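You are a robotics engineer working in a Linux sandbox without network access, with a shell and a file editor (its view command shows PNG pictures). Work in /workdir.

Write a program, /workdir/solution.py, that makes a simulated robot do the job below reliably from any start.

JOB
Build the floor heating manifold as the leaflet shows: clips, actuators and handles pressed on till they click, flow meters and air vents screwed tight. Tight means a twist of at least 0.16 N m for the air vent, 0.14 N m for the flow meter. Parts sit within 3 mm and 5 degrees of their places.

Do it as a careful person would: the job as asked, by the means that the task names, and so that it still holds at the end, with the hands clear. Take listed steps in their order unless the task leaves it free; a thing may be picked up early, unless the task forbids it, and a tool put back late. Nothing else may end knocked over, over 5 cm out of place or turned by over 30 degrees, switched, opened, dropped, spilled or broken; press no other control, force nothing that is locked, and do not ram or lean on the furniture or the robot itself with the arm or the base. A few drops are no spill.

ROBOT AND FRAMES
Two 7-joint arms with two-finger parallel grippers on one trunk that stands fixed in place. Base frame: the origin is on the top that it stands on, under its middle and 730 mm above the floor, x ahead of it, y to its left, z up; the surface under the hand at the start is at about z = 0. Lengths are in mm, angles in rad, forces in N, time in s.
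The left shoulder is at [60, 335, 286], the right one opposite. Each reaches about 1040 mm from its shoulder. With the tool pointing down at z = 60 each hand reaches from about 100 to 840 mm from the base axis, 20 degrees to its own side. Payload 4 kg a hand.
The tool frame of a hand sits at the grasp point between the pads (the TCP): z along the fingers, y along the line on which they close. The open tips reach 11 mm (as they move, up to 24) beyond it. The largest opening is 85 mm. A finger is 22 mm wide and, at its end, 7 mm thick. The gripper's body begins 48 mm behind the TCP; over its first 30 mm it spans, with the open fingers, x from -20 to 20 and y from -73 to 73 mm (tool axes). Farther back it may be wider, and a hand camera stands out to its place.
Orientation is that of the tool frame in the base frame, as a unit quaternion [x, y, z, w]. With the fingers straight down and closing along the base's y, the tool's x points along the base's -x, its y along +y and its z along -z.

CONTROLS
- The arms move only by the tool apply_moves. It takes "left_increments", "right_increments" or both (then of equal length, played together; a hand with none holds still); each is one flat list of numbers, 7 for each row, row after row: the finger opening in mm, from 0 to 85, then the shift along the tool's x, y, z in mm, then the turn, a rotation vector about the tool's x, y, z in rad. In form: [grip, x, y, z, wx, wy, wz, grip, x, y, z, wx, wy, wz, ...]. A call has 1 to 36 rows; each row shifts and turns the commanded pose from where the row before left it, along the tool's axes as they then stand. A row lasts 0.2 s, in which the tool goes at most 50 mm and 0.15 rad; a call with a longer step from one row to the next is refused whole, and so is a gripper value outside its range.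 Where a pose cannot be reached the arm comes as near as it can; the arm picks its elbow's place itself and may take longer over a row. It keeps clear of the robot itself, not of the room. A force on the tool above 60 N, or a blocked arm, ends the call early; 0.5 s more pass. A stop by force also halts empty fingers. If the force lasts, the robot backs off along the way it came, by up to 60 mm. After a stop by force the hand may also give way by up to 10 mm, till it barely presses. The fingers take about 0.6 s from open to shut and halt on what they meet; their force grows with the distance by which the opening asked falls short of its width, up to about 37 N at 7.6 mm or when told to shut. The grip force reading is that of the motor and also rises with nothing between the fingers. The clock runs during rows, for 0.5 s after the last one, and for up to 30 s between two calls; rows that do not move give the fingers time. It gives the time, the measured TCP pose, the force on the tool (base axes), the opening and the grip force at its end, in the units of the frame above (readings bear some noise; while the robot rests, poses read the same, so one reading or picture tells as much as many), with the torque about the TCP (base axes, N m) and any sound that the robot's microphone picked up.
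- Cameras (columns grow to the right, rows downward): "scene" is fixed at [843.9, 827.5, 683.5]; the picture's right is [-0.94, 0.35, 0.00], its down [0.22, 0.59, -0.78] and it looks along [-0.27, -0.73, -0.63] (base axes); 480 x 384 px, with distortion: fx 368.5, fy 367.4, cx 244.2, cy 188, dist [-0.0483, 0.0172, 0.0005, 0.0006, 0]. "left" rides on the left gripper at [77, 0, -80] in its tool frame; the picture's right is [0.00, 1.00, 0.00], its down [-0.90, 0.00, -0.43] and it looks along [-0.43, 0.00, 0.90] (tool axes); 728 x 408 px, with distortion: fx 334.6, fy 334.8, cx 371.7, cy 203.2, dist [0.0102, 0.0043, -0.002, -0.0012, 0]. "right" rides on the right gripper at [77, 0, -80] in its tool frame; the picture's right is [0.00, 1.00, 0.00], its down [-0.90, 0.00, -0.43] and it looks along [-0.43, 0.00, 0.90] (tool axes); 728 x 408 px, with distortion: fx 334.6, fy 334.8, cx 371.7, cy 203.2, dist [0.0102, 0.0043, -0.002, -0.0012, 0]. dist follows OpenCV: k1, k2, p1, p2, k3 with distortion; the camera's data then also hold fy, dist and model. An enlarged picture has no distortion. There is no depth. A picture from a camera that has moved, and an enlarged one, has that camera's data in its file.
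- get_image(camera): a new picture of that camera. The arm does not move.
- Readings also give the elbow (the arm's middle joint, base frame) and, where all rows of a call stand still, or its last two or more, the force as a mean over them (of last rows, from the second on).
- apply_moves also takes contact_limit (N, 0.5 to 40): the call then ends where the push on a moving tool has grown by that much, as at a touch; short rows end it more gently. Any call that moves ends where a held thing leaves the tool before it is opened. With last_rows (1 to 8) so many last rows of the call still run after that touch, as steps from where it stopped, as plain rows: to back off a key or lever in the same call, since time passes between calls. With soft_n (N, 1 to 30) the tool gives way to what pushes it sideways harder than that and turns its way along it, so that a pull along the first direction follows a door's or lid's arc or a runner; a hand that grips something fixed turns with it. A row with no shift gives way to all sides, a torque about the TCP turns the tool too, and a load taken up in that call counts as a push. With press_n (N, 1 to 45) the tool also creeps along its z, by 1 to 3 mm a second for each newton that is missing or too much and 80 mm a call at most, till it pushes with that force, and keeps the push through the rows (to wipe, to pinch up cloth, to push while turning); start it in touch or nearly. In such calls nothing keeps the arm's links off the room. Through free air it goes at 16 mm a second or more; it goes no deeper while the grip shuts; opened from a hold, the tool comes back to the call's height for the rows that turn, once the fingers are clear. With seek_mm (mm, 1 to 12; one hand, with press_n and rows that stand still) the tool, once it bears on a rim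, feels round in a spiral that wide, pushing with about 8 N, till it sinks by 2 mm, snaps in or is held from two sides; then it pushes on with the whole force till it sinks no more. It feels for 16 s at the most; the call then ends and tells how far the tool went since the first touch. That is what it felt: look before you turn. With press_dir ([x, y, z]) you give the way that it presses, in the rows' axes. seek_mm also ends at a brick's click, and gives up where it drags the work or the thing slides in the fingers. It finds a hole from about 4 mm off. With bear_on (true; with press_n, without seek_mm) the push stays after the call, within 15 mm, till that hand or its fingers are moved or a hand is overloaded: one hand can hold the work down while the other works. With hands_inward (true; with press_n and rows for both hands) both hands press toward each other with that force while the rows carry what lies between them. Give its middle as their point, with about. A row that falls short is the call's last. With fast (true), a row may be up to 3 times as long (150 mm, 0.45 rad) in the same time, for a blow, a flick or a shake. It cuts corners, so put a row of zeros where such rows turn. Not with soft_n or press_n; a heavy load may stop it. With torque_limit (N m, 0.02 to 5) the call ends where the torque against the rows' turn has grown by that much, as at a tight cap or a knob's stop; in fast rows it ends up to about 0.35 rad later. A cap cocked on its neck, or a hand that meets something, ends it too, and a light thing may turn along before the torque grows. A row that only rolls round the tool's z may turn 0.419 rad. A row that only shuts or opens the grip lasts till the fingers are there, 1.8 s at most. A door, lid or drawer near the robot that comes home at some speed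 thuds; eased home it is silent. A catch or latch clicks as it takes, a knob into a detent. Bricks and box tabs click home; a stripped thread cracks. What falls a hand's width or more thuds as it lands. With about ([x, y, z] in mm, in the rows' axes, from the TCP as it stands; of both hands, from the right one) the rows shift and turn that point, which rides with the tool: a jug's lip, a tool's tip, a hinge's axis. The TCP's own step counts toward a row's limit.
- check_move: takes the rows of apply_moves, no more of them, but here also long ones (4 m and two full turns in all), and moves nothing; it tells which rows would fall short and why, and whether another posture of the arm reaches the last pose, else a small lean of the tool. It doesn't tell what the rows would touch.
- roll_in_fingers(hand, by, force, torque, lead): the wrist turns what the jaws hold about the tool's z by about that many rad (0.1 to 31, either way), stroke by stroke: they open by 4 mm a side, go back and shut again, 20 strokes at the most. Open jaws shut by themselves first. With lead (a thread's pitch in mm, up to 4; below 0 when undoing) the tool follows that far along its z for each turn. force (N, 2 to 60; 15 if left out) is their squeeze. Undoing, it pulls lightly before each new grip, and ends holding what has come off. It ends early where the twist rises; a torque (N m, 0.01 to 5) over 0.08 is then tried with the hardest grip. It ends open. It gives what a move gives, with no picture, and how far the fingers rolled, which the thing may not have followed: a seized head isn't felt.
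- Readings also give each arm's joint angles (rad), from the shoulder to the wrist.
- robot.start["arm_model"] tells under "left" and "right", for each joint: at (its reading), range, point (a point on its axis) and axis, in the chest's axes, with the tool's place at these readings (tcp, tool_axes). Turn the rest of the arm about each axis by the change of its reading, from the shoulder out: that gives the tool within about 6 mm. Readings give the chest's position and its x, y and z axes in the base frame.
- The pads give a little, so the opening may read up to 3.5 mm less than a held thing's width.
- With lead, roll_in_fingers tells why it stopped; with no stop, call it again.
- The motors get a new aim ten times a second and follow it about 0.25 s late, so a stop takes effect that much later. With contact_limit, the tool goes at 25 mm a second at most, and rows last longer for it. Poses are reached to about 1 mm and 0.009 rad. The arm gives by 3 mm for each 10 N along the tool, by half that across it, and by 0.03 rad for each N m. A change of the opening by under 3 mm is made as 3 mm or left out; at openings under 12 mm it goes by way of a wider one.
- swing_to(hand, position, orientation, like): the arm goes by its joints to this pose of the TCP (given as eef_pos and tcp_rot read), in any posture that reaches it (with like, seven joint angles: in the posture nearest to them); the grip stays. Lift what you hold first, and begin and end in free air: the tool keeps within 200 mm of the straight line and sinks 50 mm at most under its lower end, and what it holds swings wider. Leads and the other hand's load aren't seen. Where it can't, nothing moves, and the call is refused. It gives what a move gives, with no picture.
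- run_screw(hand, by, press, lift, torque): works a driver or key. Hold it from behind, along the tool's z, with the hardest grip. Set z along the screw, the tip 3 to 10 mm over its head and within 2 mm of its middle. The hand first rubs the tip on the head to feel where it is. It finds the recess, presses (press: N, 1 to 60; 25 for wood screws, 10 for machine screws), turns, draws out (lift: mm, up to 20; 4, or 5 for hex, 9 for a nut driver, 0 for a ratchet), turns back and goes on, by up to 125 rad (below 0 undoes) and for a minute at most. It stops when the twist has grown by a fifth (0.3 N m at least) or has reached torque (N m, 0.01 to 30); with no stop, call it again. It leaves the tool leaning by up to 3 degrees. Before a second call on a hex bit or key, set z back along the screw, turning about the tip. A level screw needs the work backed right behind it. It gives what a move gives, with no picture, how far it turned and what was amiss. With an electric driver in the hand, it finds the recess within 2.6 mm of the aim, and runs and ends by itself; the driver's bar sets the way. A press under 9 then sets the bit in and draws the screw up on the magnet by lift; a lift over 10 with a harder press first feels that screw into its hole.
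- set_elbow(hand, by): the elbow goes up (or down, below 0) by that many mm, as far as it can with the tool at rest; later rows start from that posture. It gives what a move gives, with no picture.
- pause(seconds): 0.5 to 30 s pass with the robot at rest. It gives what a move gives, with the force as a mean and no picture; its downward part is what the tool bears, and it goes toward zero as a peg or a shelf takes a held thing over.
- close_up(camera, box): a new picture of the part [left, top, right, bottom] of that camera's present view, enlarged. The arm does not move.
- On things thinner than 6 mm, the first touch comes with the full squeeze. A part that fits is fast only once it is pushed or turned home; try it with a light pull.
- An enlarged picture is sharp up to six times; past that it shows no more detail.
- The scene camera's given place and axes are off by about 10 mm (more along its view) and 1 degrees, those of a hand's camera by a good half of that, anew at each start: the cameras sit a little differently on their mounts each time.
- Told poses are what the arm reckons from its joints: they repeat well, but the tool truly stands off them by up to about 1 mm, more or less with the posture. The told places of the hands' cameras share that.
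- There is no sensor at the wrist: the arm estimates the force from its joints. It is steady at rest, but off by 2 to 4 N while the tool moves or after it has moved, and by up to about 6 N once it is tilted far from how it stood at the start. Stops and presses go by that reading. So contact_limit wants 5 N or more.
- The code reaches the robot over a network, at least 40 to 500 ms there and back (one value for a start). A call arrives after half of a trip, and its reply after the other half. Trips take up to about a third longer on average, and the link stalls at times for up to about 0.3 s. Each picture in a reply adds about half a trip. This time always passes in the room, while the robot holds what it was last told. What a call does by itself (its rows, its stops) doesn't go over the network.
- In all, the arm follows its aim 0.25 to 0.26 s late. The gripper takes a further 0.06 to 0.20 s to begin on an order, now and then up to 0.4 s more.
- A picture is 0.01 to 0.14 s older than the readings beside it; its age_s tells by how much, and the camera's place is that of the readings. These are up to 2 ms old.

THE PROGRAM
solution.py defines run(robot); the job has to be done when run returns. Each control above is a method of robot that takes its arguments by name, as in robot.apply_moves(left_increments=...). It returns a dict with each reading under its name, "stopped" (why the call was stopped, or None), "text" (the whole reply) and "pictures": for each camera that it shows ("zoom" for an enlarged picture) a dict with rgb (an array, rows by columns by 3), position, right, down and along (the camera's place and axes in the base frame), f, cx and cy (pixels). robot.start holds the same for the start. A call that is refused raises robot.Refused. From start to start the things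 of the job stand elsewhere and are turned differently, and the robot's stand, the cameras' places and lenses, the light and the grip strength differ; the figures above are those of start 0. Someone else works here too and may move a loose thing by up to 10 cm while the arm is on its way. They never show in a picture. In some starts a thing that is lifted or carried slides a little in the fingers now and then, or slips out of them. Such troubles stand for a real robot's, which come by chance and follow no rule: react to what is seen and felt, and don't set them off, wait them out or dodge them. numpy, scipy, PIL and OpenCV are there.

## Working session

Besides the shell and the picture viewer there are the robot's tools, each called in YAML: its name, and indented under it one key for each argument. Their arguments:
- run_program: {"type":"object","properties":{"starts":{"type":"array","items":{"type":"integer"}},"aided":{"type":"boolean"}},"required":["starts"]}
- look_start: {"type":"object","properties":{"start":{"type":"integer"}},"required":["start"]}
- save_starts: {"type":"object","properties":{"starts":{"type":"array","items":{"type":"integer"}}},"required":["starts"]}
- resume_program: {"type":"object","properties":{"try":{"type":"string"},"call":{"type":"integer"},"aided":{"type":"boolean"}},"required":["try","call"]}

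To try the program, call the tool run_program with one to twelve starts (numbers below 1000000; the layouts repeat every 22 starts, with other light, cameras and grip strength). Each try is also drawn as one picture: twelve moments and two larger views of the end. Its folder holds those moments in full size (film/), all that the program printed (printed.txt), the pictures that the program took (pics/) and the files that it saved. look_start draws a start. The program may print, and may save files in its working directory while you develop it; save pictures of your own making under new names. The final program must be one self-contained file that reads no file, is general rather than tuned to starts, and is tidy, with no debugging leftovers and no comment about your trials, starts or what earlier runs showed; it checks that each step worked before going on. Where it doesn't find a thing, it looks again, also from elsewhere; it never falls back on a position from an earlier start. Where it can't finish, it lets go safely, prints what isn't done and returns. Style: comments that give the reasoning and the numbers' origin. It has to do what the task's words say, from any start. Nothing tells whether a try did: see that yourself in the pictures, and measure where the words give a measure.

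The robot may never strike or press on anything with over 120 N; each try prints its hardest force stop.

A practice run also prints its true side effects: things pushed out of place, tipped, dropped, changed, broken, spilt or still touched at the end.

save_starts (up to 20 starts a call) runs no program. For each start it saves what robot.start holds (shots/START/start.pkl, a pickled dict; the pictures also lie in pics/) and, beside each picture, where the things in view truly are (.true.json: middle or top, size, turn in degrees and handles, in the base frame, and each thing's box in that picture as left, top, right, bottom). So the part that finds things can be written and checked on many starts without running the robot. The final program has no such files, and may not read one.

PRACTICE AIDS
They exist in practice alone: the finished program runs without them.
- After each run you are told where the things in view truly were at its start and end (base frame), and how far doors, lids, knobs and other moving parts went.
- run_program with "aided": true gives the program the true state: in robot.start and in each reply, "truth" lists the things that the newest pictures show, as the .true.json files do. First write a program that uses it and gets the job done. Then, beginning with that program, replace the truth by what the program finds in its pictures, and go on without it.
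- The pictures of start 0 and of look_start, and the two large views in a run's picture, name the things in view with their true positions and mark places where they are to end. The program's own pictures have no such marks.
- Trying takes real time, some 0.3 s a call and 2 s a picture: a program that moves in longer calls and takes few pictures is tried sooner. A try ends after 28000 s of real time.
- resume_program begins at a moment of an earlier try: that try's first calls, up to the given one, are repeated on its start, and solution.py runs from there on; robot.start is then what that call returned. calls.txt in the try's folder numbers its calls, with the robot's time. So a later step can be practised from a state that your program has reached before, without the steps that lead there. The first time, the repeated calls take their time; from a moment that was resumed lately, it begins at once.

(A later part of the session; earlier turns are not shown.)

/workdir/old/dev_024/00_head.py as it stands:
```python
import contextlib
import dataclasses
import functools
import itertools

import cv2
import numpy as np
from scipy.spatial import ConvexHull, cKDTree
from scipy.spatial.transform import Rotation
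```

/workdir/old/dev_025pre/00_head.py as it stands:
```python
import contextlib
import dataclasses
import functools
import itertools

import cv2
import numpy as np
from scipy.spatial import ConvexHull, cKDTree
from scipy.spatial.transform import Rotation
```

```bash
cd /workdir && cat dev/35_find.py dev/40_room.py
```

```text
# ---------------------------------------------------------------------------------------------
# The bench: what stands where.
# ---------------------------------------------------------------------------------------------

class Bench:
    """The kit's frame, and what is known to stand and lie on the table."""

    TABLE = (-760, 480), (-276, 262)  # the part of the table top that is searched

    def __init__(self, plate):
        self.frame = shift(*plate.T[:2, 3]) @ turn(Z, yaw_of(plate.T))
        self.plate, self.woodwork = plate, Thing(WOODWORK, self.frame)
        self.furniture = [plate, self.woodwork, Thing(TRUNK, np.eye(4))]
        self.bars, self.fitted, self.loose = {}, [], []
        self.reserved = (-280, 220), (-280, 130)  # nothing is put down there: the manifold's place and the bars' way to it

    @property
    def fixed(self):
        return self.furniture + list(self.bars.values()) + self.fitted

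    def besides(self, *things):
        return [t for t in self.fixed + self.loose if t not in things]

    def local(self, points):
        return apply(inv(self.frame), points)

    def within(self, points, area, margin=0.0):
        local = self.local(points)
        return np.all([(local[..., i] > lo + margin) & (local[..., i] < hi - margin) for i, (lo, hi) in enumerate(area)], axis=0)

    def ground(self, points, margin=0.0):
        return MAT_TOP * self.within(points, MAT, margin)

    def way_out(self, thing):
        """The shift that takes a part out from under a bar; none, for most."""
        for bar in self.bars.values():
            x, y, z = apply(inv(bar.T) @ thing.T, thing.kind.shape.skin).T
            side = np.sign(y.mean())
            depth = (17 - side * y[(x > -217) & (x < 160) & (z < -20)]).max(initial=0)
            if depth and thing.kind in LOOSE:
                return shift(*depth * side * bar.T[:3, 1])
        return np.eye(4)


def is_same(kind, A, B, mm, rad):
    """Whether two poses of a part differ by less than that, its symmetry aside."""
    return (np.linalg.norm(apply(A, kind.shape.middle) - apply(B, kind.shape.middle)) < mm
            and A[:3, 2] @ B[:3, 2] > np.cos(rad) and (kind.fold == ROUND or abs(A[:3, 0] @ B[:3, 0]) > np.cos(rad)))


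def overlap(a, b):
    """The share of a's surface that lies well inside b."""
    if np.linalg.norm(a.middle - b.middle) > a.kind.shape.radius + b.kind.shape.radius:
        return 0.0
    return np.mean(b.kind.shape.gap(apply(inv(b.T) @ a.T, a.kind.shape.skin[::7])) < 0.5)


def guesses(kind, seed, views, bench, rng, count=3):
    """A few unlike poses near a point in which the part's outline matches the views."""
    shape = kind.shape
    corners = shape.corners[::1 + len(shape.corners) // 60] - shape.middle

    def heights(turns, middles):
        points = corners @ turns.transpose(0, 2, 1) + middles[:, None]
        return (points[..., 2] - bench.ground(points, 2)).min(1)

    def cost(turns, middles, size):
        poses = np.tile(np.eye(4), (len(turns), 1, 1))
        poses[:, :3, :3], poses[:, :3, 3] = turns, middles - turns @ shape.middle
        colour, edge = mismatch(kind, poses, views, 5 + 7 * size)
        height = heights(turns, middles)
        return poses, colour + (1 - size / 2) * edge + 0.03 * np.maximum(-2 - height, 0) + 0.004 * np.maximum(height - 3, 0)

    # Most parts lie on a side, so most trial poses do; the others lean any way.  The best of them
    # each breed ever closer variants and keep their own best, which keeps them unlike.
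    sides = Rotation.from_rotvec(np.outer(rng.uniform(0, 7, 1600), Z)) * Rotation.create_group('O')[rng.integers(24, size=1600)]
    turns = np.concatenate([sides.as_matrix(), Rotation.random(800, random_state=rng).as_matrix()])
    middles = seed + rng.normal(0, 10, (len(turns), 3))
    middles[:, 2] -= heights(turns, middles)
    poses, costs = cost(turns, middles, 1.2)
    for size, lines in ((1, 60), (0.8, 50), (0.6, 40), (0.5, 30), (0.4, 24), (0.3, 20), (0.2, 16)):
        if costs.min() > 0.95 and size < 0.5:
            return []
        best = np.argsort(costs)[:lines]
        steps = rng.normal(0, size, (lines, 16, 6)) * [4, 4, 1.5, 0.15, 0.15, 0.25] * rng.uniform(0.3, 1.5, (lines, 16, 1))
        steps[:, 0] = 0
        turns = Rotation.from_rotvec(steps[..., 3:].reshape(-1, 3)).as_matrix() @ np.repeat(turns[best], 16, axis=0)
        middles = (middles[best, None] + steps[..., :3]).reshape(-1, 3)
        poses, costs = cost(turns, middles, size)
        best = 16 * np.arange(lines) + costs.reshape(lines, 16).argmin(1)
        turns, middles, poses, costs = turns[best], middles[best], poses[best], costs[best]
    chosen = []
    for i in np.argsort(costs):
        if costs[i] < costs.min() + 0.2 and not any(is_same(kind, poses[i], T, 6, 0.35) for T in chosen):
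            chosen.append(poses[i])
    return [Thing(kind, T) for T in chosen[:count]]


def refine(thing, views, others=(), **options):
    """Fits a thing's outline, and notes how well edges and colours then agree with it."""
    others = [o for o in others if np.linalg.norm(o.middle - thing.middle) < o.kind.shape.radius + 70]
    share = fit(thing, views, others=others, **options)
    colour, edge = mismatch(thing.kind, thing.T[None], views, 6)[:, 0]
    thing.quality = (share + 1 - edge) / 2 - colour / 2
    return thing.quality


GOOD, FAIR, SURE = 0.35, 0.45, 0.55  # a part in plain view gets about 0.7, and what only looks like one under 0.45


def seeds(colour, views, bench, centre, radius):
    """Points near a centre where the views agree on a small patch of a colour, the clearest first."""
    steps, k = np.arange(-radius, radius + 1, 4.0), COLOURS.index(colour)
    grid = np.stack([*np.meshgrid(steps, steps), np.zeros((len(steps),) * 2)], axis=2) + [centre[0], centre[1], 0]
    grid[..., 2] = bench.ground(grid) + (25 if colour == 'white' else 12)
    votes, count = np.zeros((2, len(steps), len(steps)), np.float32)
    for view in views:
        pixels = view.project(grid)
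        shown = sample((view.misses[k] >= 0).astype(np.uint8), pixels)
        votes += shown * (sample(view.colours[k], pixels) / 255)
        count += shown
    votes = (votes / np.maximum(count, min(2, len(views)))) ** 2
    votes = cv2.GaussianBlur(votes, (0, 0), 1.5) - cv2.GaussianBlur(votes, (0, 0), 9)
    votes *= bench.within(grid, bench.TABLE, 3) & (np.linalg.norm(grid[..., :2] - centre[:2], axis=2) < radius)
    peaks = (votes == cv2.dilate(votes, np.ones((7, 7)))) & (votes > (0.3 if colour == 'white' else 0.1))
    return grid[peaks][np.argsort(-votes[peaks])]


def find_parts(views, bench, centre, radius, known, kinds=LOOSE, rivals=()):
    """The loose parts within a radius, other than the known things; of rivals for a place, the best."""
    rng, trials, sure = np.random.default_rng(0), list(rivals), list(known)
    for colour in ('red', 'brass', 'blue', 'white', 'dark'):
        for seed in seeds(colour, views, bench, centre, radius):
            near = sorted((v for v in views if v.sees(seed[None])[0]), key=lambda v: np.linalg.norm(v.pose[:3, 3] - seed) / v.f)[:4]
            for kind in kinds:
                if colour in (kind.colour, kind.shape.colours[1]) and all(t.kind.shape.gap(apply(inv(t.T), [seed]))[0] > 4 for t in sure):
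                    things = guesses(kind, seed, near, bench, rng)
                    things.sort(key=lambda t: -refine(t, near, sure))
                    trials += things
                    sure += [t for t in things[:1] if t.quality > SURE]
    found = []
    for thing in sorted(trials, key=lambda t: -t.quality):
        if thing.quality > GOOD and all(overlap(thing, t) < 0.08 for t in known + found):
            found.append(thing)
    return found


def find_leaflet(views, bench):
    """The leaflet, by its lower edge and its sides; it stands somewhere behind the plate."""
    top = LEAFLET.shape.corners[2] * [0, 1, 1]
    lines = [(np.linspace((-210, 0, 6), (210, 0, 6), 30), X)] + [(np.linspace((x, 0, 6), top * 0.7 + x * X, 14), unit(top)) for x in (-210, 210)]

    def score(x):
        poses, total = bench.frame @ level_poses(x * [1, 1, 0], x[:, 2]), 0
        for points, tangent in lines:
            seen, count = 0, 4
            for view in views:
                C = inv(view.pose) @ poses
                strength, shown, _ = edge_strength(view, points @ C[:, :3, :3].transpose(0, 2, 1) + C[:, None, :3, 3], C[:, None, :3, :3] @ tangent)
                seen, count = seen + (strength * shown).sum(1), count + shown.sum(1)
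            total = total + seen / count
        return total / 3

    rng = np.random.default_rng(0)
    x = rng.uniform((-200, 115, -0.35), (200, 260, 0.35), (12000, 3))
    for size in (8, 5, 3, 2):
        best = x[np.argsort(-score(x))[:100]]
        x = np.vstack([best, np.repeat(best, 15, axis=0) + rng.normal(0, size, (1500, 3)) * [1.5, 1, 0.005]])
    x = x[score(x).argmax()]
    return Thing(LEAFLET, bench.frame @ shift(x[0], x[1]) @ turn(Z, x[2]))


def find_bar(colour, views, bench, low, high):
    """A bar whose tube lies within bounds on its place and on its roll, pitch and yaw in the kit's frame."""
    kind, rng = BARS[colour], np.random.default_rng(0)

    def poses(x):
        T = level_poses(x[:, :3], x[:, 5])
        T[:, :3, :3] = Rotation.from_euler('xyz', x[:, 3:]).as_matrix()
        return bench.frame @ T @ inv(TUBE)

    def cost(x, size):
        return mismatch(kind, poses(x), views, 5 + 7 * size).sum(0)

    x = rng.uniform(low, high, (6000, 6))
    costs = cost(x, 1.2)
    for size, lines in ((1, 100), (0.8, 80), (0.6, 60), (0.5, 50), (0.4, 40), (0.3, 30), (0.2, 20), (0.15, 20)):
        steps = rng.normal(0, size, (lines, 24, 6)) * [8, 4, 5, 0.2, 0.025, 0.025] * rng.uniform(0.3, 1.5, (lines, 24, 1))
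        steps[:, 0] = 0
        x = np.clip(x[np.argsort(costs)[:lines], None] + steps, low, high)
        costs = cost(x.reshape(-1, 6), size).reshape(lines, 24)
        x, costs = x[np.arange(lines), costs.argmin(1)], costs.min(1)
    bars = [Thing(kind, T) for T in poses(x[np.argsort(costs)[:5]])]
    return max(bars, key=lambda bar: refine(bar, views, doubt=np.where(np.equal(low, high), LEVEL, ANY_POSE)))


def settle(thing, bench):
    """Takes out what a fit leaves loose: a part that nearly rests on level ground does, and a round one has any spin."""
    kind = thing.kind
    ups = np.vstack([Z, -Z, *kind.sides, *kind.ready])
    if kind.fold == ROUND:
        thing.T = thing.T @ turn(Z, np.arctan2(thing.T[2, 1], thing.T[2, 0]))
    up = ups[(ups @ thing.T[2, :3]).argmax()]
    middle = shift(*thing.middle)
    T = middle @ tip_onto(thing.T[:3, :3] @ up, Z) @ inv(middle) @ thing.T
    corners = apply(T, kind.shape.corners)
    gap = corners[:, 2].min() - bench.ground(thing.middle)
    if up @ thing.T[2, :3] > np.cos(0.08) and (abs(gap) < 2 or kind in THERMOMETERS.values()):
        thing.T = raised(T, -gap * (abs(gap) < 2))
# ---------------------------------------------------------------------------------------------
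# Room for the hand.  Everything is come at from above, so a map of heights tells what is free.
# ---------------------------------------------------------------------------------------------

HEADROOM = 2.0  # over a thing; heights are known to about 1 mm, and the arm keeps to them as well


def box_points(lo, hi, spacing):
    """Points all over the faces of a box."""
    grid = np.stack(np.meshgrid(*(np.linspace(a, b, int((b - a) / spacing) + 2) for a, b in zip(lo, hi))), axis=-1).reshape(-1, 3)
    return grid[((grid == lo) | (grid == hi)).any(1)]


@functools.lru_cache(None)
def hand_points(opening):
    """Points all over the gripper; they are sparse on its body, which is taken 4 mm larger for that."""
    fingers = [box_points(lo, hi, 4 if hi[0] - lo[0] < 23 and hi[1] - lo[1] < 14 else 8) for lo, hi in finger_boxes(opening)]
    return np.vstack(fingers + [box_points(lo - 4, hi + 4, 15) for lo, hi in HAND_BOXES]).astype(np.float32)


class Relief:
    """The height of the table and of some things on it, for each square mm of the kit's frame."""

    CORNER, SIZE = np.array([-900, -480]), np.array([1700, 1000])
    MARGINS = (0, 2, 4, 6, 9, 12)

    def __init__(self, bench, things):
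        self.to_map = shift(*-self.CORNER) @ inv(bench.frame)
        heights = np.zeros(self.SIZE, np.float32)
        (x0, y0), (x1, y1) = np.transpose(MAT) - self.CORNER
        heights[x0:x1, y0:y1] = MAT_TOP
        heights[:, bench.TABLE[1][1] - self.CORNER[1]:] = 130  # the back of the table isn't surveyed, and clothes lie there
        for thing in things:
            T, shape = self.to_map @ thing.T, thing.kind.shape
            for (_, corners), faces in zip(shape.solids, np.split(shape.faces @ inv(T), shape.first_face[1:])):
                ends = apply(T, corners)[:, :2]
                (x0, y0), (x1, y1) = np.clip([ends.min(0), ends.max(0) + 2], 0, self.SIZE).astype(int)
                room = -(np.stack(np.mgrid[x0:x1, y0:y1], axis=2) @ faces[:, :2].T + faces[:, 3])
                up = faces[:, 2] > 0.05
                top = ((room[..., up] + 0.5) / faces[up, 2]).min(2)
                within = (room - faces[:, 2] * top[..., None] > -0.6).all(2)
                heights[x0:x1, y0:y1] = np.maximum(heights[x0:x1, y0:y1], (top - 0.5) * within)
        self.maps = []  # the heights with everything widened by each of MARGINS
        for more in np.diff(self.MARGINS, prepend=0):
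            heights = cv2.dilate(heights, cv2.getStructuringElement(cv2.MORPH_ELLIPSE, (2 * more + 1,) * 2))
            self.maps.append(heights.astype(np.float16))

    def cells(self, in_map):
        x, y = ((in_map[..., i] + 0.5).clip(0, self.SIZE[i] - 1).astype(np.int32) for i in (0, 1))
        return x * int(self.SIZE[1]) + y

    def room(self, poses, points):
        """For points carried to each of the poses, the widest margin that they keep sideways; -1: none."""
        poses, found = (self.to_map @ np.reshape(poses, (-1, 4, 4))).astype(np.float32), []
        for T in np.array_split(poses, len(poses) // 100 + 1):
            q = points @ T[:, :3, :3].transpose(0, 2, 1) + T[:, None, :3, 3]
            cells, z, free = self.cells(q), q[..., 2] - HEADROOM, np.arange(len(T))
            found.append(np.full(len(T), -1))
            for margin, heights in zip(self.MARGINS, self.maps):
                free = free[(heights.ravel()[cells[free]] <= z[free]).all(1)]
                found[-1][free] = margin
        return np.concatenate(found)

    def rise(self, T, points):
        """How far points carried at a pose must go up to be level with the tops of all that is near."""
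        q = apply(self.to_map @ T, points)
        return (self.maps[-1].ravel()[self.cells(q)] - q[:, 2]).max()

    def elbow_room(self, points):
        """For points on the table, the distance to the nearest thing that stands on it or on the mat."""
        return distance_to(self.maps[0] > MAT_TOP + 1).ravel()[self.cells(apply(self.to_map, points))]


class Unseen:
    """Stands in for the relief till the table has been seen: the leaflet, its tallest thing, may be anywhere."""

    @staticmethod
    def rise(T, points):
        return LEAFLET.shape.corners[:, 2].max() - apply(T, points)[:, 2].min()
```

```bash
cd /workdir && cat dev/20_parts.py dev/00_head.py
```

```text
# ---------------------------------------------------------------------------------------------
# The kit.  Sizes were measured in enlarged pictures, to about 0.2 mm.  Each part's frame has its
# origin in the middle of its underside and z up, as it sits in the finished manifold.  The kit's
# frame lies on the table under the plate's middle: x toward the air vents, y toward the flow bar.
# ---------------------------------------------------------------------------------------------

MAT_TOP, PLATE_TOP = 15.0, 19.0
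MAT = (-445, 395), (-228, 96)
MANIFOLD = (-225, 170), (-75, 75)
BAR_Y = {'red': 48.0, 'blue': -48.0}  # the plate's stripes and saddles
BAR_ON_RESTS, BAR_IN_SADDLES = 66.0, 77.0  # height of a bar's top face
TUBE = shift(z=-15)  # the middle of a bar's tube, which is 30 mm square
SADDLE_X, PORTS_X, VENT_X, POCKET_X, SPINDLE_X = 110.0, (75, 25, -25, -75), 145.0, -143.0, -193.1


class Kind:
    """A sort of part: its shape, the turns that leave it looking the same, and how to hold it.

    A pinch is (line on which the pads close, width, two corners of the patch midway between them).
    hold is the grip from above that fits it: (height of the TCP, width along its y, opening for it).
    Of the directions that can point up while it is at rest, the ready ones allow that grip, and the sides don't.
    """

    def __init__(self, name, colour, solids, fold=1, pinches=(), hold=None, sides=(), ready=(Z,)):
        self.name, self.colour, self.shape, self.fold = name, colour, Shape(solids), fold
        self.hold, self.sides, self.ready = hold, np.array(sides), np.array(ready)
        self.pinches = [(line, width, np.array(list(itertools.product(*(np.arange(a, b + 0.1, 2) for a, b in zip(*patch))))))
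                        for line, width, *patch in pinches]


ROUND = 0  # the fold of a part that looks the same at any turn about its z


def round_pinches(width, low, high):
    return [(turn(Z, a)[:3, 0], width, (0, 0, low), (0, 0, high)) for a in np.radians(np.arange(0, 180, 15))]


def end_pinch(length):
    return [(Z, length, (-3, -3, length / 2), (3, 3, length / 2))]


def round_sides(slope):
    return [(turn(Z, a) @ turn(Y, slope))[:3, 0] for a in np.radians(np.arange(0, 360, 15))]


def make_plate():
    solids = [('grey', box((-150, 150), (-82, 82), (-4, 0))), ('brass', box((-147.3, -123.3), (-12, 12), (0, 0.1)))]
    for colour, y in BAR_Y.items():
        solids.append((colour, box((-80, 80), (y - 6, y + 6), (0, 0.1))))
        for x in (-SADDLE_X, SADDLE_X):
            solids.append(('dark', box((x - 9, x + 9), (y - 19.6, y + 19.6), (0, 28), 0.6)))
            solids += [('dark', box((x - 9, x + 9), (y + s * 15.7, y + s * 19.6), (27, 46), 0.6)) for s in (-1, 1)]
    return Kind('plate', 'grey', solids)


def make_bar(name, colour):
    """A bar's origin is in the middle of its top face; the outlets hang under the ports."""
    def along_x(points):
        return points[:, [2, 0, 1]]

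    solids = [('grey', box(xs, (-15, 15), (-30, 0), 3)) for xs in ((-160, -50), (-60, 60), (50, 160))]
    solids += [(colour, box((x - 8, x + 8), (-10, 10), (0, 0.1))) for x in (-50, 0, 50)]
    for x in PORTS_X:
        solids += [('brass', hexagon(22.7, (0, 4), (x, 0))), (None, lathe([(13, -48), (13, -30)], (x, 0), 8))]
        solids.append((None, lathe([(5.9, 4), (5.9, 12)], (x, 0), 12)) if colour == 'red' else
                      ('blue', lathe([(10.55, 4), (10.55, 10.8), (9, 13.8)], (x, 0))))
    solids += [('brass', hexagon(20, (0, 4), (VENT_X, 0))), (None, lathe([(4.85, 4), (4.85, 14.5)], (VENT_X, 0), 12)),
               ('brass', hexagon(14.7, (0, 20), (POCKET_X, 0))), ('dark', hexagon(6.4, (20, 20.1), (POCKET_X, 0))),
               ('brass', box((SPINDLE_X - 3.9, SPINDLE_X + 3.9), (-3.9, 3.9), (6, 15))),
               ('brass', lathe([(7.5, -5), (7.5, 6)], (SPINDLE_X, 0), 16)),
               (None, along_x(lathe([(14.5, -217), (14.5, -160)], (0, -15), 12)))]
    return Kind(name, colour, solids)


def make_handle(colour):
    wings = [(colour, box((s * 8, s * 26), (-3.9, 3.9), (4, 24), 3)) for s in (-1, 1)]
    return Kind(colour + ' handle', colour, [(colour, box((-8.5, 8.5), (-8.5, 8.5), (0, 16), 1))] + wings, 2,
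                [(X, 52, (0, -1, 7), (0, 1, 21)), (Y, 17, (-7, 0, 1), (7, 0, 15)), (Z, 16, (-7, -7, 8), (7, 7, 8)),
                 (Y, 7.8, (-23, 0, 7), (-15, 0, 21)), (Y, 7.8, (15, 0, 7), (23, 0, 21)),
                 (Z, 20, (-23, -1, 14), (-15, 1, 14)), (Z, 20, (15, -1, 14), (23, 1, 14))],
                (28, 17, 35), (Y, -Y))


def make_thermometer(colour):
    """A thermometer stands only in a hole.  Elsewhere it rests aslant, on its rim and the tip of its stem."""
    return Kind(colour + ' thermometer', colour,
                [(colour, lathe([(19, 20), (19, 30.8), (17.8, 32)], sides=32)),
                 ('white', lathe([(16, 31), (16, 32.1)], sides=32)), (None, lathe([(3, 0), (3, 20)], sides=8))],
                ROUND, round_pinches(38, 20, 30) + round_pinches(6, 1, 19), (43, 38, 54),
                round_sides(0), round_sides(-np.arctan2(19 - 3, 20)))


PLATE = make_plate()
BARS = {'red': make_bar('flow bar', 'red'), 'blue': make_bar('return bar', 'blue')}
HANDLES = {colour: make_handle(colour) for colour in BAR_Y}
THERMOMETERS = {colour: make_thermometer(colour) for colour in BAR_Y}
CLIP = Kind('clip', 'dark',
            [('dark', box((-9, 9), (-24, 24), (22.3, 28), 0.7))]
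            + [('dark', box((-9, 9), (s * 20.5, s * 24), (0, 22.8), 0.7)) for s in (-1, 1)], 2,
            [(Y, 48, (-8, 0, 1), (8, 0, 27)), (Z, 5.7, (-8, -14, 25.2), (8, 14, 25.2))]
            + [(X, 18, (0, y - 10, 23), (0, y + 10, 27)) for y in (-13, 0, 13)]
            + [(X, 18, (0, y - 1, 7), (0, y + 1, 27)) for y in (-22.2, 22.2)]
            + [(Y, 3.5, (-8, y, 1), (8, y, 15)) for y in (-22.2, 22.2)],
            (28, 48, 64), (X, -X))
METER = Kind('flow meter', 'red',
             [('red', lathe([(12.5, 0), (12.5, 19)])), ('glass', lathe([(8, 19), (8, 55), (7, 56)]))],
             ROUND, round_pinches(25, 1, 18) + round_pinches(16, 24, 54) + end_pinch(56), (47, 16, 34), round_sides(0.12))
VENT = Kind('air vent', 'brass',
            [('brass', lathe([(12.4, 11), (15, 13.4), (15, 36.8), (14, 38.3), (5, 42.7)])),
             ('brass', hexagon(22, (0, 11.5))), ('grey', lathe([(4.8, 42), (4.8, 49), (3.8, 50)], sides=12))],
            ROUND, round_pinches(30, 14, 36) + end_pinch(50), (42, 30, 46), round_sides(0))
ACTUATOR = Kind('actuator', 'white',
                [('white', lathe([(18, 11.2), (19, 12.7), (19, 42.5), (15, 46.5), (9, 47)], sides=32)),
                 ('grey', lathe([(17, 0), (17, 11.2)], sides=32)), ('blue', lathe([(8.8, 46.5), (8.8, 50)]))],
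                ROUND, round_pinches(38, 13, 42) + end_pinch(50), (42, 38, 54), round_sides(0))
LOOSE = {CLIP: 4, METER: 4, VENT: 2, ACTUATOR: 4, **dict.fromkeys([*HANDLES.values(), *THERMOMETERS.values()], 1)}

# What stands about the kit: the plate's wooden stops, the bars' rests and the thermometers' rack.
WOODWORK = Kind('woodwork', None,
                [(None, box((s * 152, s * 164), (-30, 30), (15, 23))) for s in (-1, 1)]
                + [(None, box((x - 15, x + 15), (s * 84, s * 92), (15, 23))) for x in (-127, 0, 127) for s in (-1, 1)]
                + [(None, box((x - 10, x + 10), (y - 24, y + 24), (15, 48))) for x in (-100, 100) for y in (-128.5, -194.5)]
                + [(None, box((215, 345), (-200, -177), (15, 40)))])
# An A3 sheet that leans back by 30 degrees on its foot; the origin is under the middle of its lower edge.
LEAFLET = Kind('leaflet', None, [(None, np.array([(x, y, z) for x in (-210, 210) for y, z in ((0, 0), (0, 6), (152, 264), (152, 0))], float))])
SHEET, SHEET_SLOPE = ((-210, 0, 0), (210, 305, 0)), np.pi / 3  # its face's corners in its own plane
# The robot's mast and its arms' pedestals, in the base frame.
TRUNK = Kind('trunk', None, [(None, lathe([(48, 0), (48, top)], at, 12)) for at, top in (((35, 0), 600), ((60, 335), 330), ((60, -335), 330))])


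class Thing:
    """A part at a pose in the base frame."""

    def __init__(self, kind, T):
        self.kind, self.T, self.quality = kind, T, 0.0
        self.checked = False  # whether its pose is known well enough to take it

    @property
    def middle(self):
        return apply(self.T, self.kind.shape.middle)

    @property
    def tilt(self):
        return angle_between(self.T[:3, 2], Z)


# The gripper, as boxes (lowest corner, highest corner) in the tool's frame.  The fingers swing on
# links of 57.15 mm, so that their tips come forward as they close.

def tip_of(opening):
    return np.sqrt(57.15 ** 2 - (37.6 - (85 - opening) / 2) ** 2) - 32


def finger_boxes(opening):
    h, tip = opening / 2, tip_of(opening)
    steps = [(11, h, h + 7, 0), (8, h, h + 13, 7), (11, h, h + 20, 22), (14, h, h + 32, 34)]
    one = [((-x, y0, tip - 45), (x, y1, tip - back)) for x, y0, y1, back in steps]
    one.append(((-20, h, -48), (20, max(h + 32, 64), tip - 39)))
    one = np.array(one, float)
    return np.vstack([one, np.sort(one * [1, -1, 1], axis=1)])


HAND_BOXES = np.array([((-20, -73, -80), (20, 73, -48)),  # knuckles
                       ((-40, -45, -130), (40, 45, -76)),  # motor
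                       ((-59, -25, -122), (-37, 25, -78)),  # cable box
                       ((38, -22, -130), (101, 22, -76)),  # camera and its bracket
                       ((-46, -46, -160), (86, 46, -128)),  # flange
                       ((-47, -47, -350), (47, 47, -160))], float)  # wrist


def box_corners(boxes):
    ends = np.array(list(itertools.product((0, 1), repeat=3)))
    return boxes[:, ends, np.arange(3)]
import contextlib
import copy
import dataclasses
import functools
import itertools

import cv2
import numpy as np
from scipy.spatial import ConvexHull, cKDTree
from scipy.spatial.transform import Rotation
```

```bash
cd /workdir && cat dev/30_vision.py
```

```text
# ---------------------------------------------------------------------------------------------
# Seeing.  A part is found in two stages: poses are tried at random till its surface falls on
# pixels of its colours in every view, then its outline is fitted to the edges in those views.
# ---------------------------------------------------------------------------------------------

class Camera:
    """A hand's camera: where it sits on the tool, and how it renders the mat's brown."""

    TOLD = pose((77, 0, -80), np.array([[0, 1, 0], [-0.9033, 0, -0.429], [-0.429, 0, 0.9033]]).T)

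    def __init__(self):
        self.mount = self.TOLD.copy()
        self.mat = np.array([0.22, -0.2, 4.2])


def ramp(x, zero, one):
    return np.clip((x - zero) / (one - zero), 0, 1)


def sample(image, pixels):
    flat = pixels.reshape(-1, 1, 2).astype(np.float32)
    parts = [cv2.remap(image, flat[i:i + 32000], None, cv2.INTER_LINEAR, borderMode=cv2.BORDER_REPLICATE)
             for i in range(0, len(flat), 32000)]
    return np.concatenate(parts).reshape(pixels.shape[:-1] + image.shape[2:])


COLOURS = ('red', 'blue', 'brass', 'grey', 'dark', 'white', 'glass')


def distance_to(mask):
    return cv2.distanceTransform(1 - mask.astype(np.uint8), cv2.DIST_L2, 3).clip(0, 1000)


class View:
    """One picture of a hand's camera, rid of its distortion."""

    blanks = ()

    def __init__(self, picture, camera, tcp, opening, distance=None):
        # The camera's axes are told more finely than the tool's, so they give the tool's turn too.
        axes = np.array([picture['right'], picture['down'], picture['along']]).T
        self.tool = pose(tcp, Rotation.from_matrix(axes @ Camera.TOLD[:3, :3].T).as_matrix())
        self.camera, self.opening = camera, opening
        self.f, self.centre = picture['f'], np.array([picture['cx'], picture['cy']])
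        self.rgba = cv2.cvtColor(picture['rgb'], cv2.COLOR_RGB2RGBA)
        if 'dist' in picture:
            lenses = [np.array([[self.f, 0, picture['cx']], [0, fy, picture['cy']], [0, 0, 1]]) for fy in (picture['fy'], self.f)]
            self.rgba = cv2.undistort(self.rgba, lenses[0], np.array(picture['dist']), None, lenses[1])
        self.scale = self.f / (distance or max(self.pose[2, 3] - 30, 80))  # pixels for a mm on what it shows, at most

    def forget(self):
        """Drops what was worked out from the picture, to free memory or after a new calibration."""
        for name in ('log', 'open', 'colours', 'misses', 'edges'):
            vars(self).pop(name, None)

    @property
    def pose(self):
        return self.tool @ self.camera.mount

    def pixels(self, in_camera):
        return self.centre + self.f * in_camera[..., :2] / np.maximum(in_camera[..., 2:], 1)

    def project(self, points):
        return self.pixels(apply(inv(self.pose), points))

    def sees(self, points):
        return sample(self.open, self.project(points)) > 0

    def without(self, things):
        """The same picture with some things blanked out, so that they aren't taken for others, nor for their absence."""
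        self.forget()
        view = copy.copy(self)
        view.blanks = [apply(inv(self.tool) @ thing.T, corners) for thing in things for _, corners in thing.kind.shape.solids]
        return view

    def open(self):
        """1 where the picture shows the room: not at its border, nor behind the fingers or the blanks."""
        shown = self.rgba[..., 3] // 255
        for corners in [*box_corners(finger_boxes(self.opening)), *self.blanks]:
            q = apply(inv(self.camera.mount), corners)
            if q[:, 2].min() > 10:
                cv2.fillConvexPoly(shown, cv2.convexHull(self.pixels(q).astype(np.int32)), 0)
        return cv2.erode(shown, np.ones((7, 7)), borderValue=0)

    def log(self):
        return np.log(cv2.GaussianBlur(self.rgba[..., :3].astype(np.float32), (0, 0), 0.8) + 15)

    def tints(self):
        """Redness, blueness and brightness as logarithms, in which shade changes only the last."""
        r, g, b = cv2.split(np.log(np.exp(self.log) - 11))
        return np.dstack([r - g, b - g, (r + g + b) / 3])

    def colours(self):
        """How much each pixel looks like each of COLOURS, from 0 to 255, judged against the mat."""
        a, b, y = cv2.split(self.tints() - self.camera.mat.astype(np.float32))
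        # Grey things are cooler than the mat and the wood; shade is a little warmer than light.
        grey = ramp(b - a - 0.22 * np.minimum(y, 0), 0.11, 0.24) * ramp(b - a, 0.85, 0.65) * ramp(a, 0.2, 0.08)
        brass = ramp(b, -0.2, -0.38) * ramp(a - 0.3 * y + 0.2 * b, 0.45, 0.25)
        brass = cv2.morphologyEx(brass, cv2.MORPH_CLOSE, np.ones((2 * int(4 * self.scale) + 1,) * 2))  # over the glints
        likeness = (ramp(a + 0.3 * b, 0.12, 0.35), ramp(b - a, 0.55, 0.8), brass, grey, grey * ramp(y, 0.2, -0.1),
                    grey * ramp(y, 0.1, 0.4), grey * ramp(y, -0.25, 0.05))
        return np.array([(255 * image).astype(np.uint8) for image in likeness])

    def misses(self):
        """For each colour, by how many pixels each pixel misses the rim of a patch of it.

        A miss to the inside counts less, since patches run together.  It is -1 where the picture can't
        tell: where it is hidden, and on expanses of that colour wider than any part, such as the floor.
        """
        maps = []
        for colour in self.colours:
            patches = (cv2.medianBlur((colour > 127).astype(np.uint8), 3) & self.open) > 0
            inside = distance_to(~patches & (self.open > 0))
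            expanse = patches & (distance_to(patches & (inside > 34 * self.scale)) < 37 * self.scale)
            miss = np.where(patches, 0.4 * inside, distance_to(patches & ~expanse))
            maps.append(np.where(expanse | (self.open == 0), -1, miss))
        return np.array(maps, np.float16)

    def edges(self):
        """For eight directions, how surely an edge that runs that way passes within a mm or two."""
        gx, gy = (cv2.Sobel(self.log, -1, *order, scale=0.25) for order in ((1, 0), (0, 1)))
        xx, xy, yy = (gx * gx).sum(2), (gx * gy).sum(2), (gy * gy).sum(2)
        runs, strength = np.arctan2(2 * xy, xx - yy) + np.pi, (xx + yy) / (xx + yy + (0.1 / max(self.scale, 1) ** 0.5) ** 2)
        near = np.ones((2 * int(self.scale + 0.5) + 1,) * 2)
        return np.array([cv2.GaussianBlur(cv2.dilate(strength * ramp(np.cos(runs - k * np.pi / 4), 0.4, 0.9), near), (0, 0), self.scale)
                         for k in range(8)], np.float16)


def outline(shape, C, spacing):
    """Points on the visible edges between the colours of a shape whose pose in a camera's frame is C.

    Gives them in the shape's frame, spacing mm apart, with their outward normals in the picture, the
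    colour within, and whether the room lies beyond.
    """
    in_camera = apply(C, shape.corners)
    colours = np.array([COLOURS.index(c) if c else -1 for c in shape.colours] + [-1])
    drawn = (colours[:-1] >= 0) & (np.minimum.reduceat(in_camera[:, 2], shape.first_corner[:-1]) > 40)
    if not drawn.any():
        return None
    depth = in_camera[:, 2].clip(40).mean()
    corners, found = depth * in_camera[:, :2] / in_camera[:, 2:].clip(40), []
    for k in np.flatnonzero(drawn):
        first = shape.first_corner[k]
        a = first + cv2.convexHull(corners[first:shape.first_corner[k + 1]].astype(np.float32), returnPoints=False)[:, 0]
        b = np.roll(a, -1)
        sides = corners[b] - corners[a]
        lengths = np.linalg.norm(sides, axis=1)
        along = np.arange(spacing / 2, lengths.sum(), spacing)
        i = np.searchsorted(np.cumsum(lengths), along)
        left = ((np.cumsum(lengths)[i] - along) / lengths[i])[:, None]
        found.append((shape.corners[a[i]] * left + shape.corners[b[i]] * (1 - left),
                      sides[i, ::-1] * [1, -1] / lengths[i, None], np.full(len(i), k)))
    points, normals, solids = map(np.concatenate, zip(*found))
    q, back = apply(C, points), inv(C)
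    within, beyond = (shape.cast(back[:3, 3], (q + d * np.pad(normals, ((0, 0), (0, 1)))) @ back[:3, :3].T)[1] for d in (-0.4, 0.9))
    keep = (within == solids) & (colours[beyond] != colours[solids])
    return [a[keep] for a in (points, normals, colours[solids], beyond < 0)]


@functools.lru_cache(None)
def sketches(kind, sights=300):
    """A part's outline as seen from all round: sight lines, and for each points, tangents and colours."""
    z = np.linspace(-1, 1, 2 * sights + 1)[1::2]
    a = np.arange(sights) * np.pi * (3 - np.sqrt(5))
    lines, drawn = np.column_stack([np.sqrt(1 - z * z) * np.cos(a), np.sqrt(1 - z * z) * np.sin(a), z]), []
    for line in lines:
        C = shift(z=300) @ tip_onto(line, Z) @ shift(*-kind.shape.middle)
        points, normals, colours, _ = outline(kind.shape, C, min(kind.shape.radius / 12, 5))
        i = np.linspace(0, len(points) - 1, 36 if kind in LOOSE else 100).astype(int)
        drawn.append((points[i], (normals[i, ::-1] * [-1, 1]) @ C[:2, :3], colours[i]))
    points, tangents, colours = map(np.array, zip(*drawn))
    return lines.astype(np.float32), points.astype(np.float32), tangents.astype(np.float32), colours


def edge_strength(view, points, tangents):
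    """For bits of line in the camera's frame: how well edges bear them out, whether they show, and where."""
    runs = tangents[..., :2] * points[..., 2:] - points[..., :2] * tangents[..., 2:]
    way = np.round(np.arctan2(runs[..., 1], runs[..., 0]) * (8 / np.pi)).astype(int) % 8
    u, v = np.moveaxis((view.pixels(points) + 0.5).clip(0, np.array(view.open.shape[::-1]) - 1).astype(int), -1, 0)
    return view.edges[way, v, u].astype(np.float32), view.open[v, u], (v, u)


def mismatch(kind, poses, views, reach):
    """For each pose, how badly the part's outline misses its colours, and the edges; both from 0 to 1."""
    lines, points, tangents, colours = sketches(kind)
    total = np.zeros((2, len(poses)))
    for view in views:
        C = (inv(view.pose) @ poses).astype(np.float32)
        R, t = C[:, :3, :3].transpose(0, 2, 1), C[:, None, :3, 3]
        sight = ((kind.shape.middle.astype(np.float32) @ R + t[:, 0])[:, None] @ C[:, :3, :3])[:, 0]
        i = (sight @ lines.T).argmax(1)
        q = points[i] @ R + t
        strength, shown, (v, u) = edge_strength(view, q, tangents[i] @ R)
        miss = view.misses[colours[i], v, u].astype(np.float32)
        total[0] += np.where(miss < 0, 0.3, np.minimum(miss * q[..., 2] / view.f / reach, 1)).mean(1)
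        total[1] += np.where(shown, 1 - strength, 0.6).mean(1)
    return total / len(views)


def edge_offsets(view, pixels, normals, within, apart, spread):
    """How far along its normal each point is from the likeliest edge, and how good that edge is.

    A good edge is strong and near, and has the part's colour on its inner side and, where the part
    stands apart from the room, not on its outer side.
    """
    steps = np.arange(-int(2.5 * spread) - 3, int(2.5 * spread) + 4)
    line = pixels[:, None] + steps[:, None] * normals[:, None]
    profile = sum(sample(view.log, line + t * normals[:, None, ::-1] * [1, -1]) for t in (-1.2, 0, 1.2)) / 3
    slope = np.linalg.norm(profile[:, 2:] - profile[:, :-2], axis=2)
    before, here, after = slope[:, :-2], slope[:, 1:-1], slope[:, 2:]
    offsets = steps[2:-2] + np.clip(0.5 * (before - after) / np.minimum(before - 2 * here + after, -1e-6), -1, 1)
    own = np.zeros(line.shape[:2])
    for colour in set(within):
        own[within == colour] = sample(view.colours[colour], line[within == colour]) / 255
    worth = ((here >= before) & (here > after)) * here ** 2 / (here ** 2 + 0.06 ** 2) * (0.3 + 0.7 * own[:, :-4])
    worth *= np.exp(-0.5 * (offsets / spread) ** 2)
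    worth *= 1 - 0.5 * own[:, 4:] * apart[:, None]
    best = np.arange(len(pixels)), worth.argmax(1)
    return offsets[best], worth[best]


ANY_POSE = np.array([20, 20, 20, 0.5, 0.5, 0.5])
LEVEL = np.array([20, 20, 0.3, 0.003, 0.003, 0.5])


def fit(thing, views, spreads=(2.5, 1.8, 1.2, 0.8, 0.6, 0.5), doubt=ANY_POSE, others=(), calibrate=False):
    """Moves a thing till its outline lies on the pictures' edges; gives the share of it that does.

    Edges are looked for within each of the spreads (mm) in turn.  doubt says how far the given pose
    may be off along and about the base's axes; others may hide the thing.  With calibrate, the
    camera's mount is fitted too.  Each view may also be off by the 0.3 mm of the arm's reckoning.
    """
    shape, moved, slips = thing.kind.shape, np.zeros(12 + 2 * len(views)), np.zeros((len(views), 2))
    prior = 1 / np.concatenate([doubt, np.array([10, 10, 10, 0.02, 0.02, 0.02]) * (1 if calibrate else 1e-5),
                                np.full(slips.size, 0.3)]) ** 2
    share = 0.0
    for spread in spreads:
        rows, errors, weights, worths = [], [], [], []
        for k, view in enumerate(views):
            eye = view.pose @ shift(*slips[k])
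            C = inv(eye) @ thing.T
            scale = view.f / max(apply(C, shape.middle)[2], 20)
            edges = outline(shape, C, np.clip(shape.radius / 18, 3 / scale, 10 / scale))
            if edges is None:
                continue
            points, normals, within, apart = edges
            P, q = apply(thing.T, points), apply(C, points)
            pixels = view.pixels(q)
            shown = sample(view.open, pixels) > 0
            for other in others:
                back = inv(other.T)
                shown &= other.kind.shape.cast(apply(back, eye[:3, 3]), (P - eye[:3, 3]) @ back[:3, :3].T)[0] > 0.99
            offsets, worth = edge_offsets(view, pixels, normals, within, apart, max(0.9, spread * scale))
            across = np.column_stack([normals, -(normals * q[:, :2]).sum(1) / q[:, 2]])
            in_base = across @ eye[:3, :3].T
            row = np.zeros((len(P), len(moved)))
            row[:, :12] = np.hstack([in_base, np.cross(P - thing.middle, in_base), -across, -np.cross(q, across)])
            row[:, 12 + 2 * k:14 + 2 * k] = -across[:, :2]
            rows.append(row[shown])
            errors.append((offsets * q[:, 2] / view.f)[shown])
            weights.append((worth / max(spread, 0.9 / scale) ** 2)[shown])
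            worths.append(worth[shown])
        if sum(map(len, rows)) < 12:
            return 0.0
        A, b, w = np.vstack(rows), np.concatenate(errors), np.concatenate(weights)
        step = np.zeros(len(moved))
        for _ in range(3):
            robust = w / (1 + ((b - A @ step) / (0.3 + spread / 2)) ** 2)
            step = np.linalg.solve(A.T @ (A * robust[:, None]) + np.diag(prior), A.T @ (robust * b) - prior * moved)
        moved += step
        middle = shift(*thing.middle)
        thing.T = middle @ nudge(step) @ inv(middle) @ thing.T
        slips += step[12:].reshape(-1, 2)
        if calibrate:
            views[0].camera.mount = views[0].camera.mount @ nudge(step[6:12])
        share = np.concatenate(worths).mean()
    return share


def level_poses(points, yaws):
    poses = np.tile(np.eye(4), (len(yaws), 1, 1))
    poses[:, :3, :3], poses[:, :3, 3] = Rotation.from_rotvec(np.outer(yaws, Z)).as_matrix(), points
    return poses


def on_level(view, pixels, z):
    """Where the sight lines through those pixels meet the height z."""
    rays = np.column_stack([(pixels - view.centre) / view.f, np.ones(len(pixels))]) @ view.pose[:3, :3].T
    return view.pose[:3, 3] + rays * (z - view.pose[2, 3]) / np.minimum(rays[:, 2:], -0.05)


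def find_plate(view):
    """The plate, by its red and blue stripes, each brighter in its colour than both its flanks."""
    a, b, _ = cv2.split(view.tints())
    warmth = cv2.GaussianBlur(a - b, (0, 0), 1.0)
    lines = np.array([[(x, y + flank, 0) for x in np.linspace(-92, 92, 17)] for y in BAR_Y.values() for flank in (0, -15, 15)])

    def contrast(poses):
        pixels = view.project(lines.reshape(-1, 3) @ poses[:, :3, :3].transpose(0, 2, 1) + poses[:, None, :3, 3])
        w = sample(warmth, pixels).reshape(len(poses), 6, -1)
        shown = sample(view.open, pixels).reshape(len(poses), 6, -1)[:, ::3]
        both = np.stack([w[:, 0] - w[:, 1:3].max(1), w[:, 4:].min(1) - w[:, 3]], axis=1).clip(-0.2, 0.5) * shown
        both[..., [0, -1]] *= -1  # the stripes end at 80 mm from the middle
        return both.mean(2).min(1)

    rows, columns = np.nonzero((warmth - cv2.blur(warmth, (31, 31)) < -0.3)[::3, ::3] & (view.open[::3, ::3] > 0))
    if not len(rows):
        return None
    rng = np.random.default_rng(0)
    blue = on_level(view, 3.0 * np.column_stack([columns, rows]), PLATE_TOP)
    poses = level_poses(blue[rng.integers(len(blue), size=20000)], rng.uniform(-np.pi, np.pi, 20000)) @ shift(y=-BAR_Y['blue'])
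    for size in (6, 4, 2, 1):
        best = poses[np.argsort(-contrast(poses))[:30]]
        steps = level_poses(rng.normal(0, size, (40, 3)) * [2, 1, 0], rng.normal(0, size / 100, 40))
        poses = np.concatenate([best, (best[:, None] @ steps).reshape(-1, 4, 4)])
    scores = contrast(poses)
    return Thing(PLATE, poses[scores.argmax()]) if scores.max() > 0.2 else None


def learn_mat(views, plate):
    """Takes the mat's colour from either side of the plate; the median passes over the parts there."""
    points = apply(plate.T, [(s * x, y, MAT_TOP - PLATE_TOP) for s in (-1, 1) for x in range(180, 380, 12) for y in range(-200, 80, 12)])
    views[0].camera.mat = np.median(np.vstack([sample(v.tints(), v.project(points))[v.sees(points)] for v in views]), axis=0)
    for view in views:
        view.forget()


def calibrate(views, plates):
    """Fits a camera's mount from views of the plate with the hand turned different ways.

    plates are what each view shows by itself.  They differ by the mount's sideways error, which
    turns with the hand; once that is out, the edges give the rest.
    """
    camera = views[0].camera
    A = np.vstack([np.hstack([np.eye(2), -view.tool[:2, :2]]) for view in views])
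    x, y, forward, sideways = np.linalg.lstsq(A, np.concatenate([p.T[:2, 3] for p in plates]), rcond=None)[0]
    camera.mount = shift(forward, sideways) @ camera.mount
    plate = Thing(PLATE, pose((x, y, PLATE_TOP), plates[0].T[:3, :3]))
    learn_mat(views, plate)
    share = fit(plate, views, (5, 4, 3, 3, 2, 2, 1.5, 1, 0.8, 0.6, 0.5), LEVEL, calibrate=True)
    learn_mat(views, plate)
    return plate, share
```

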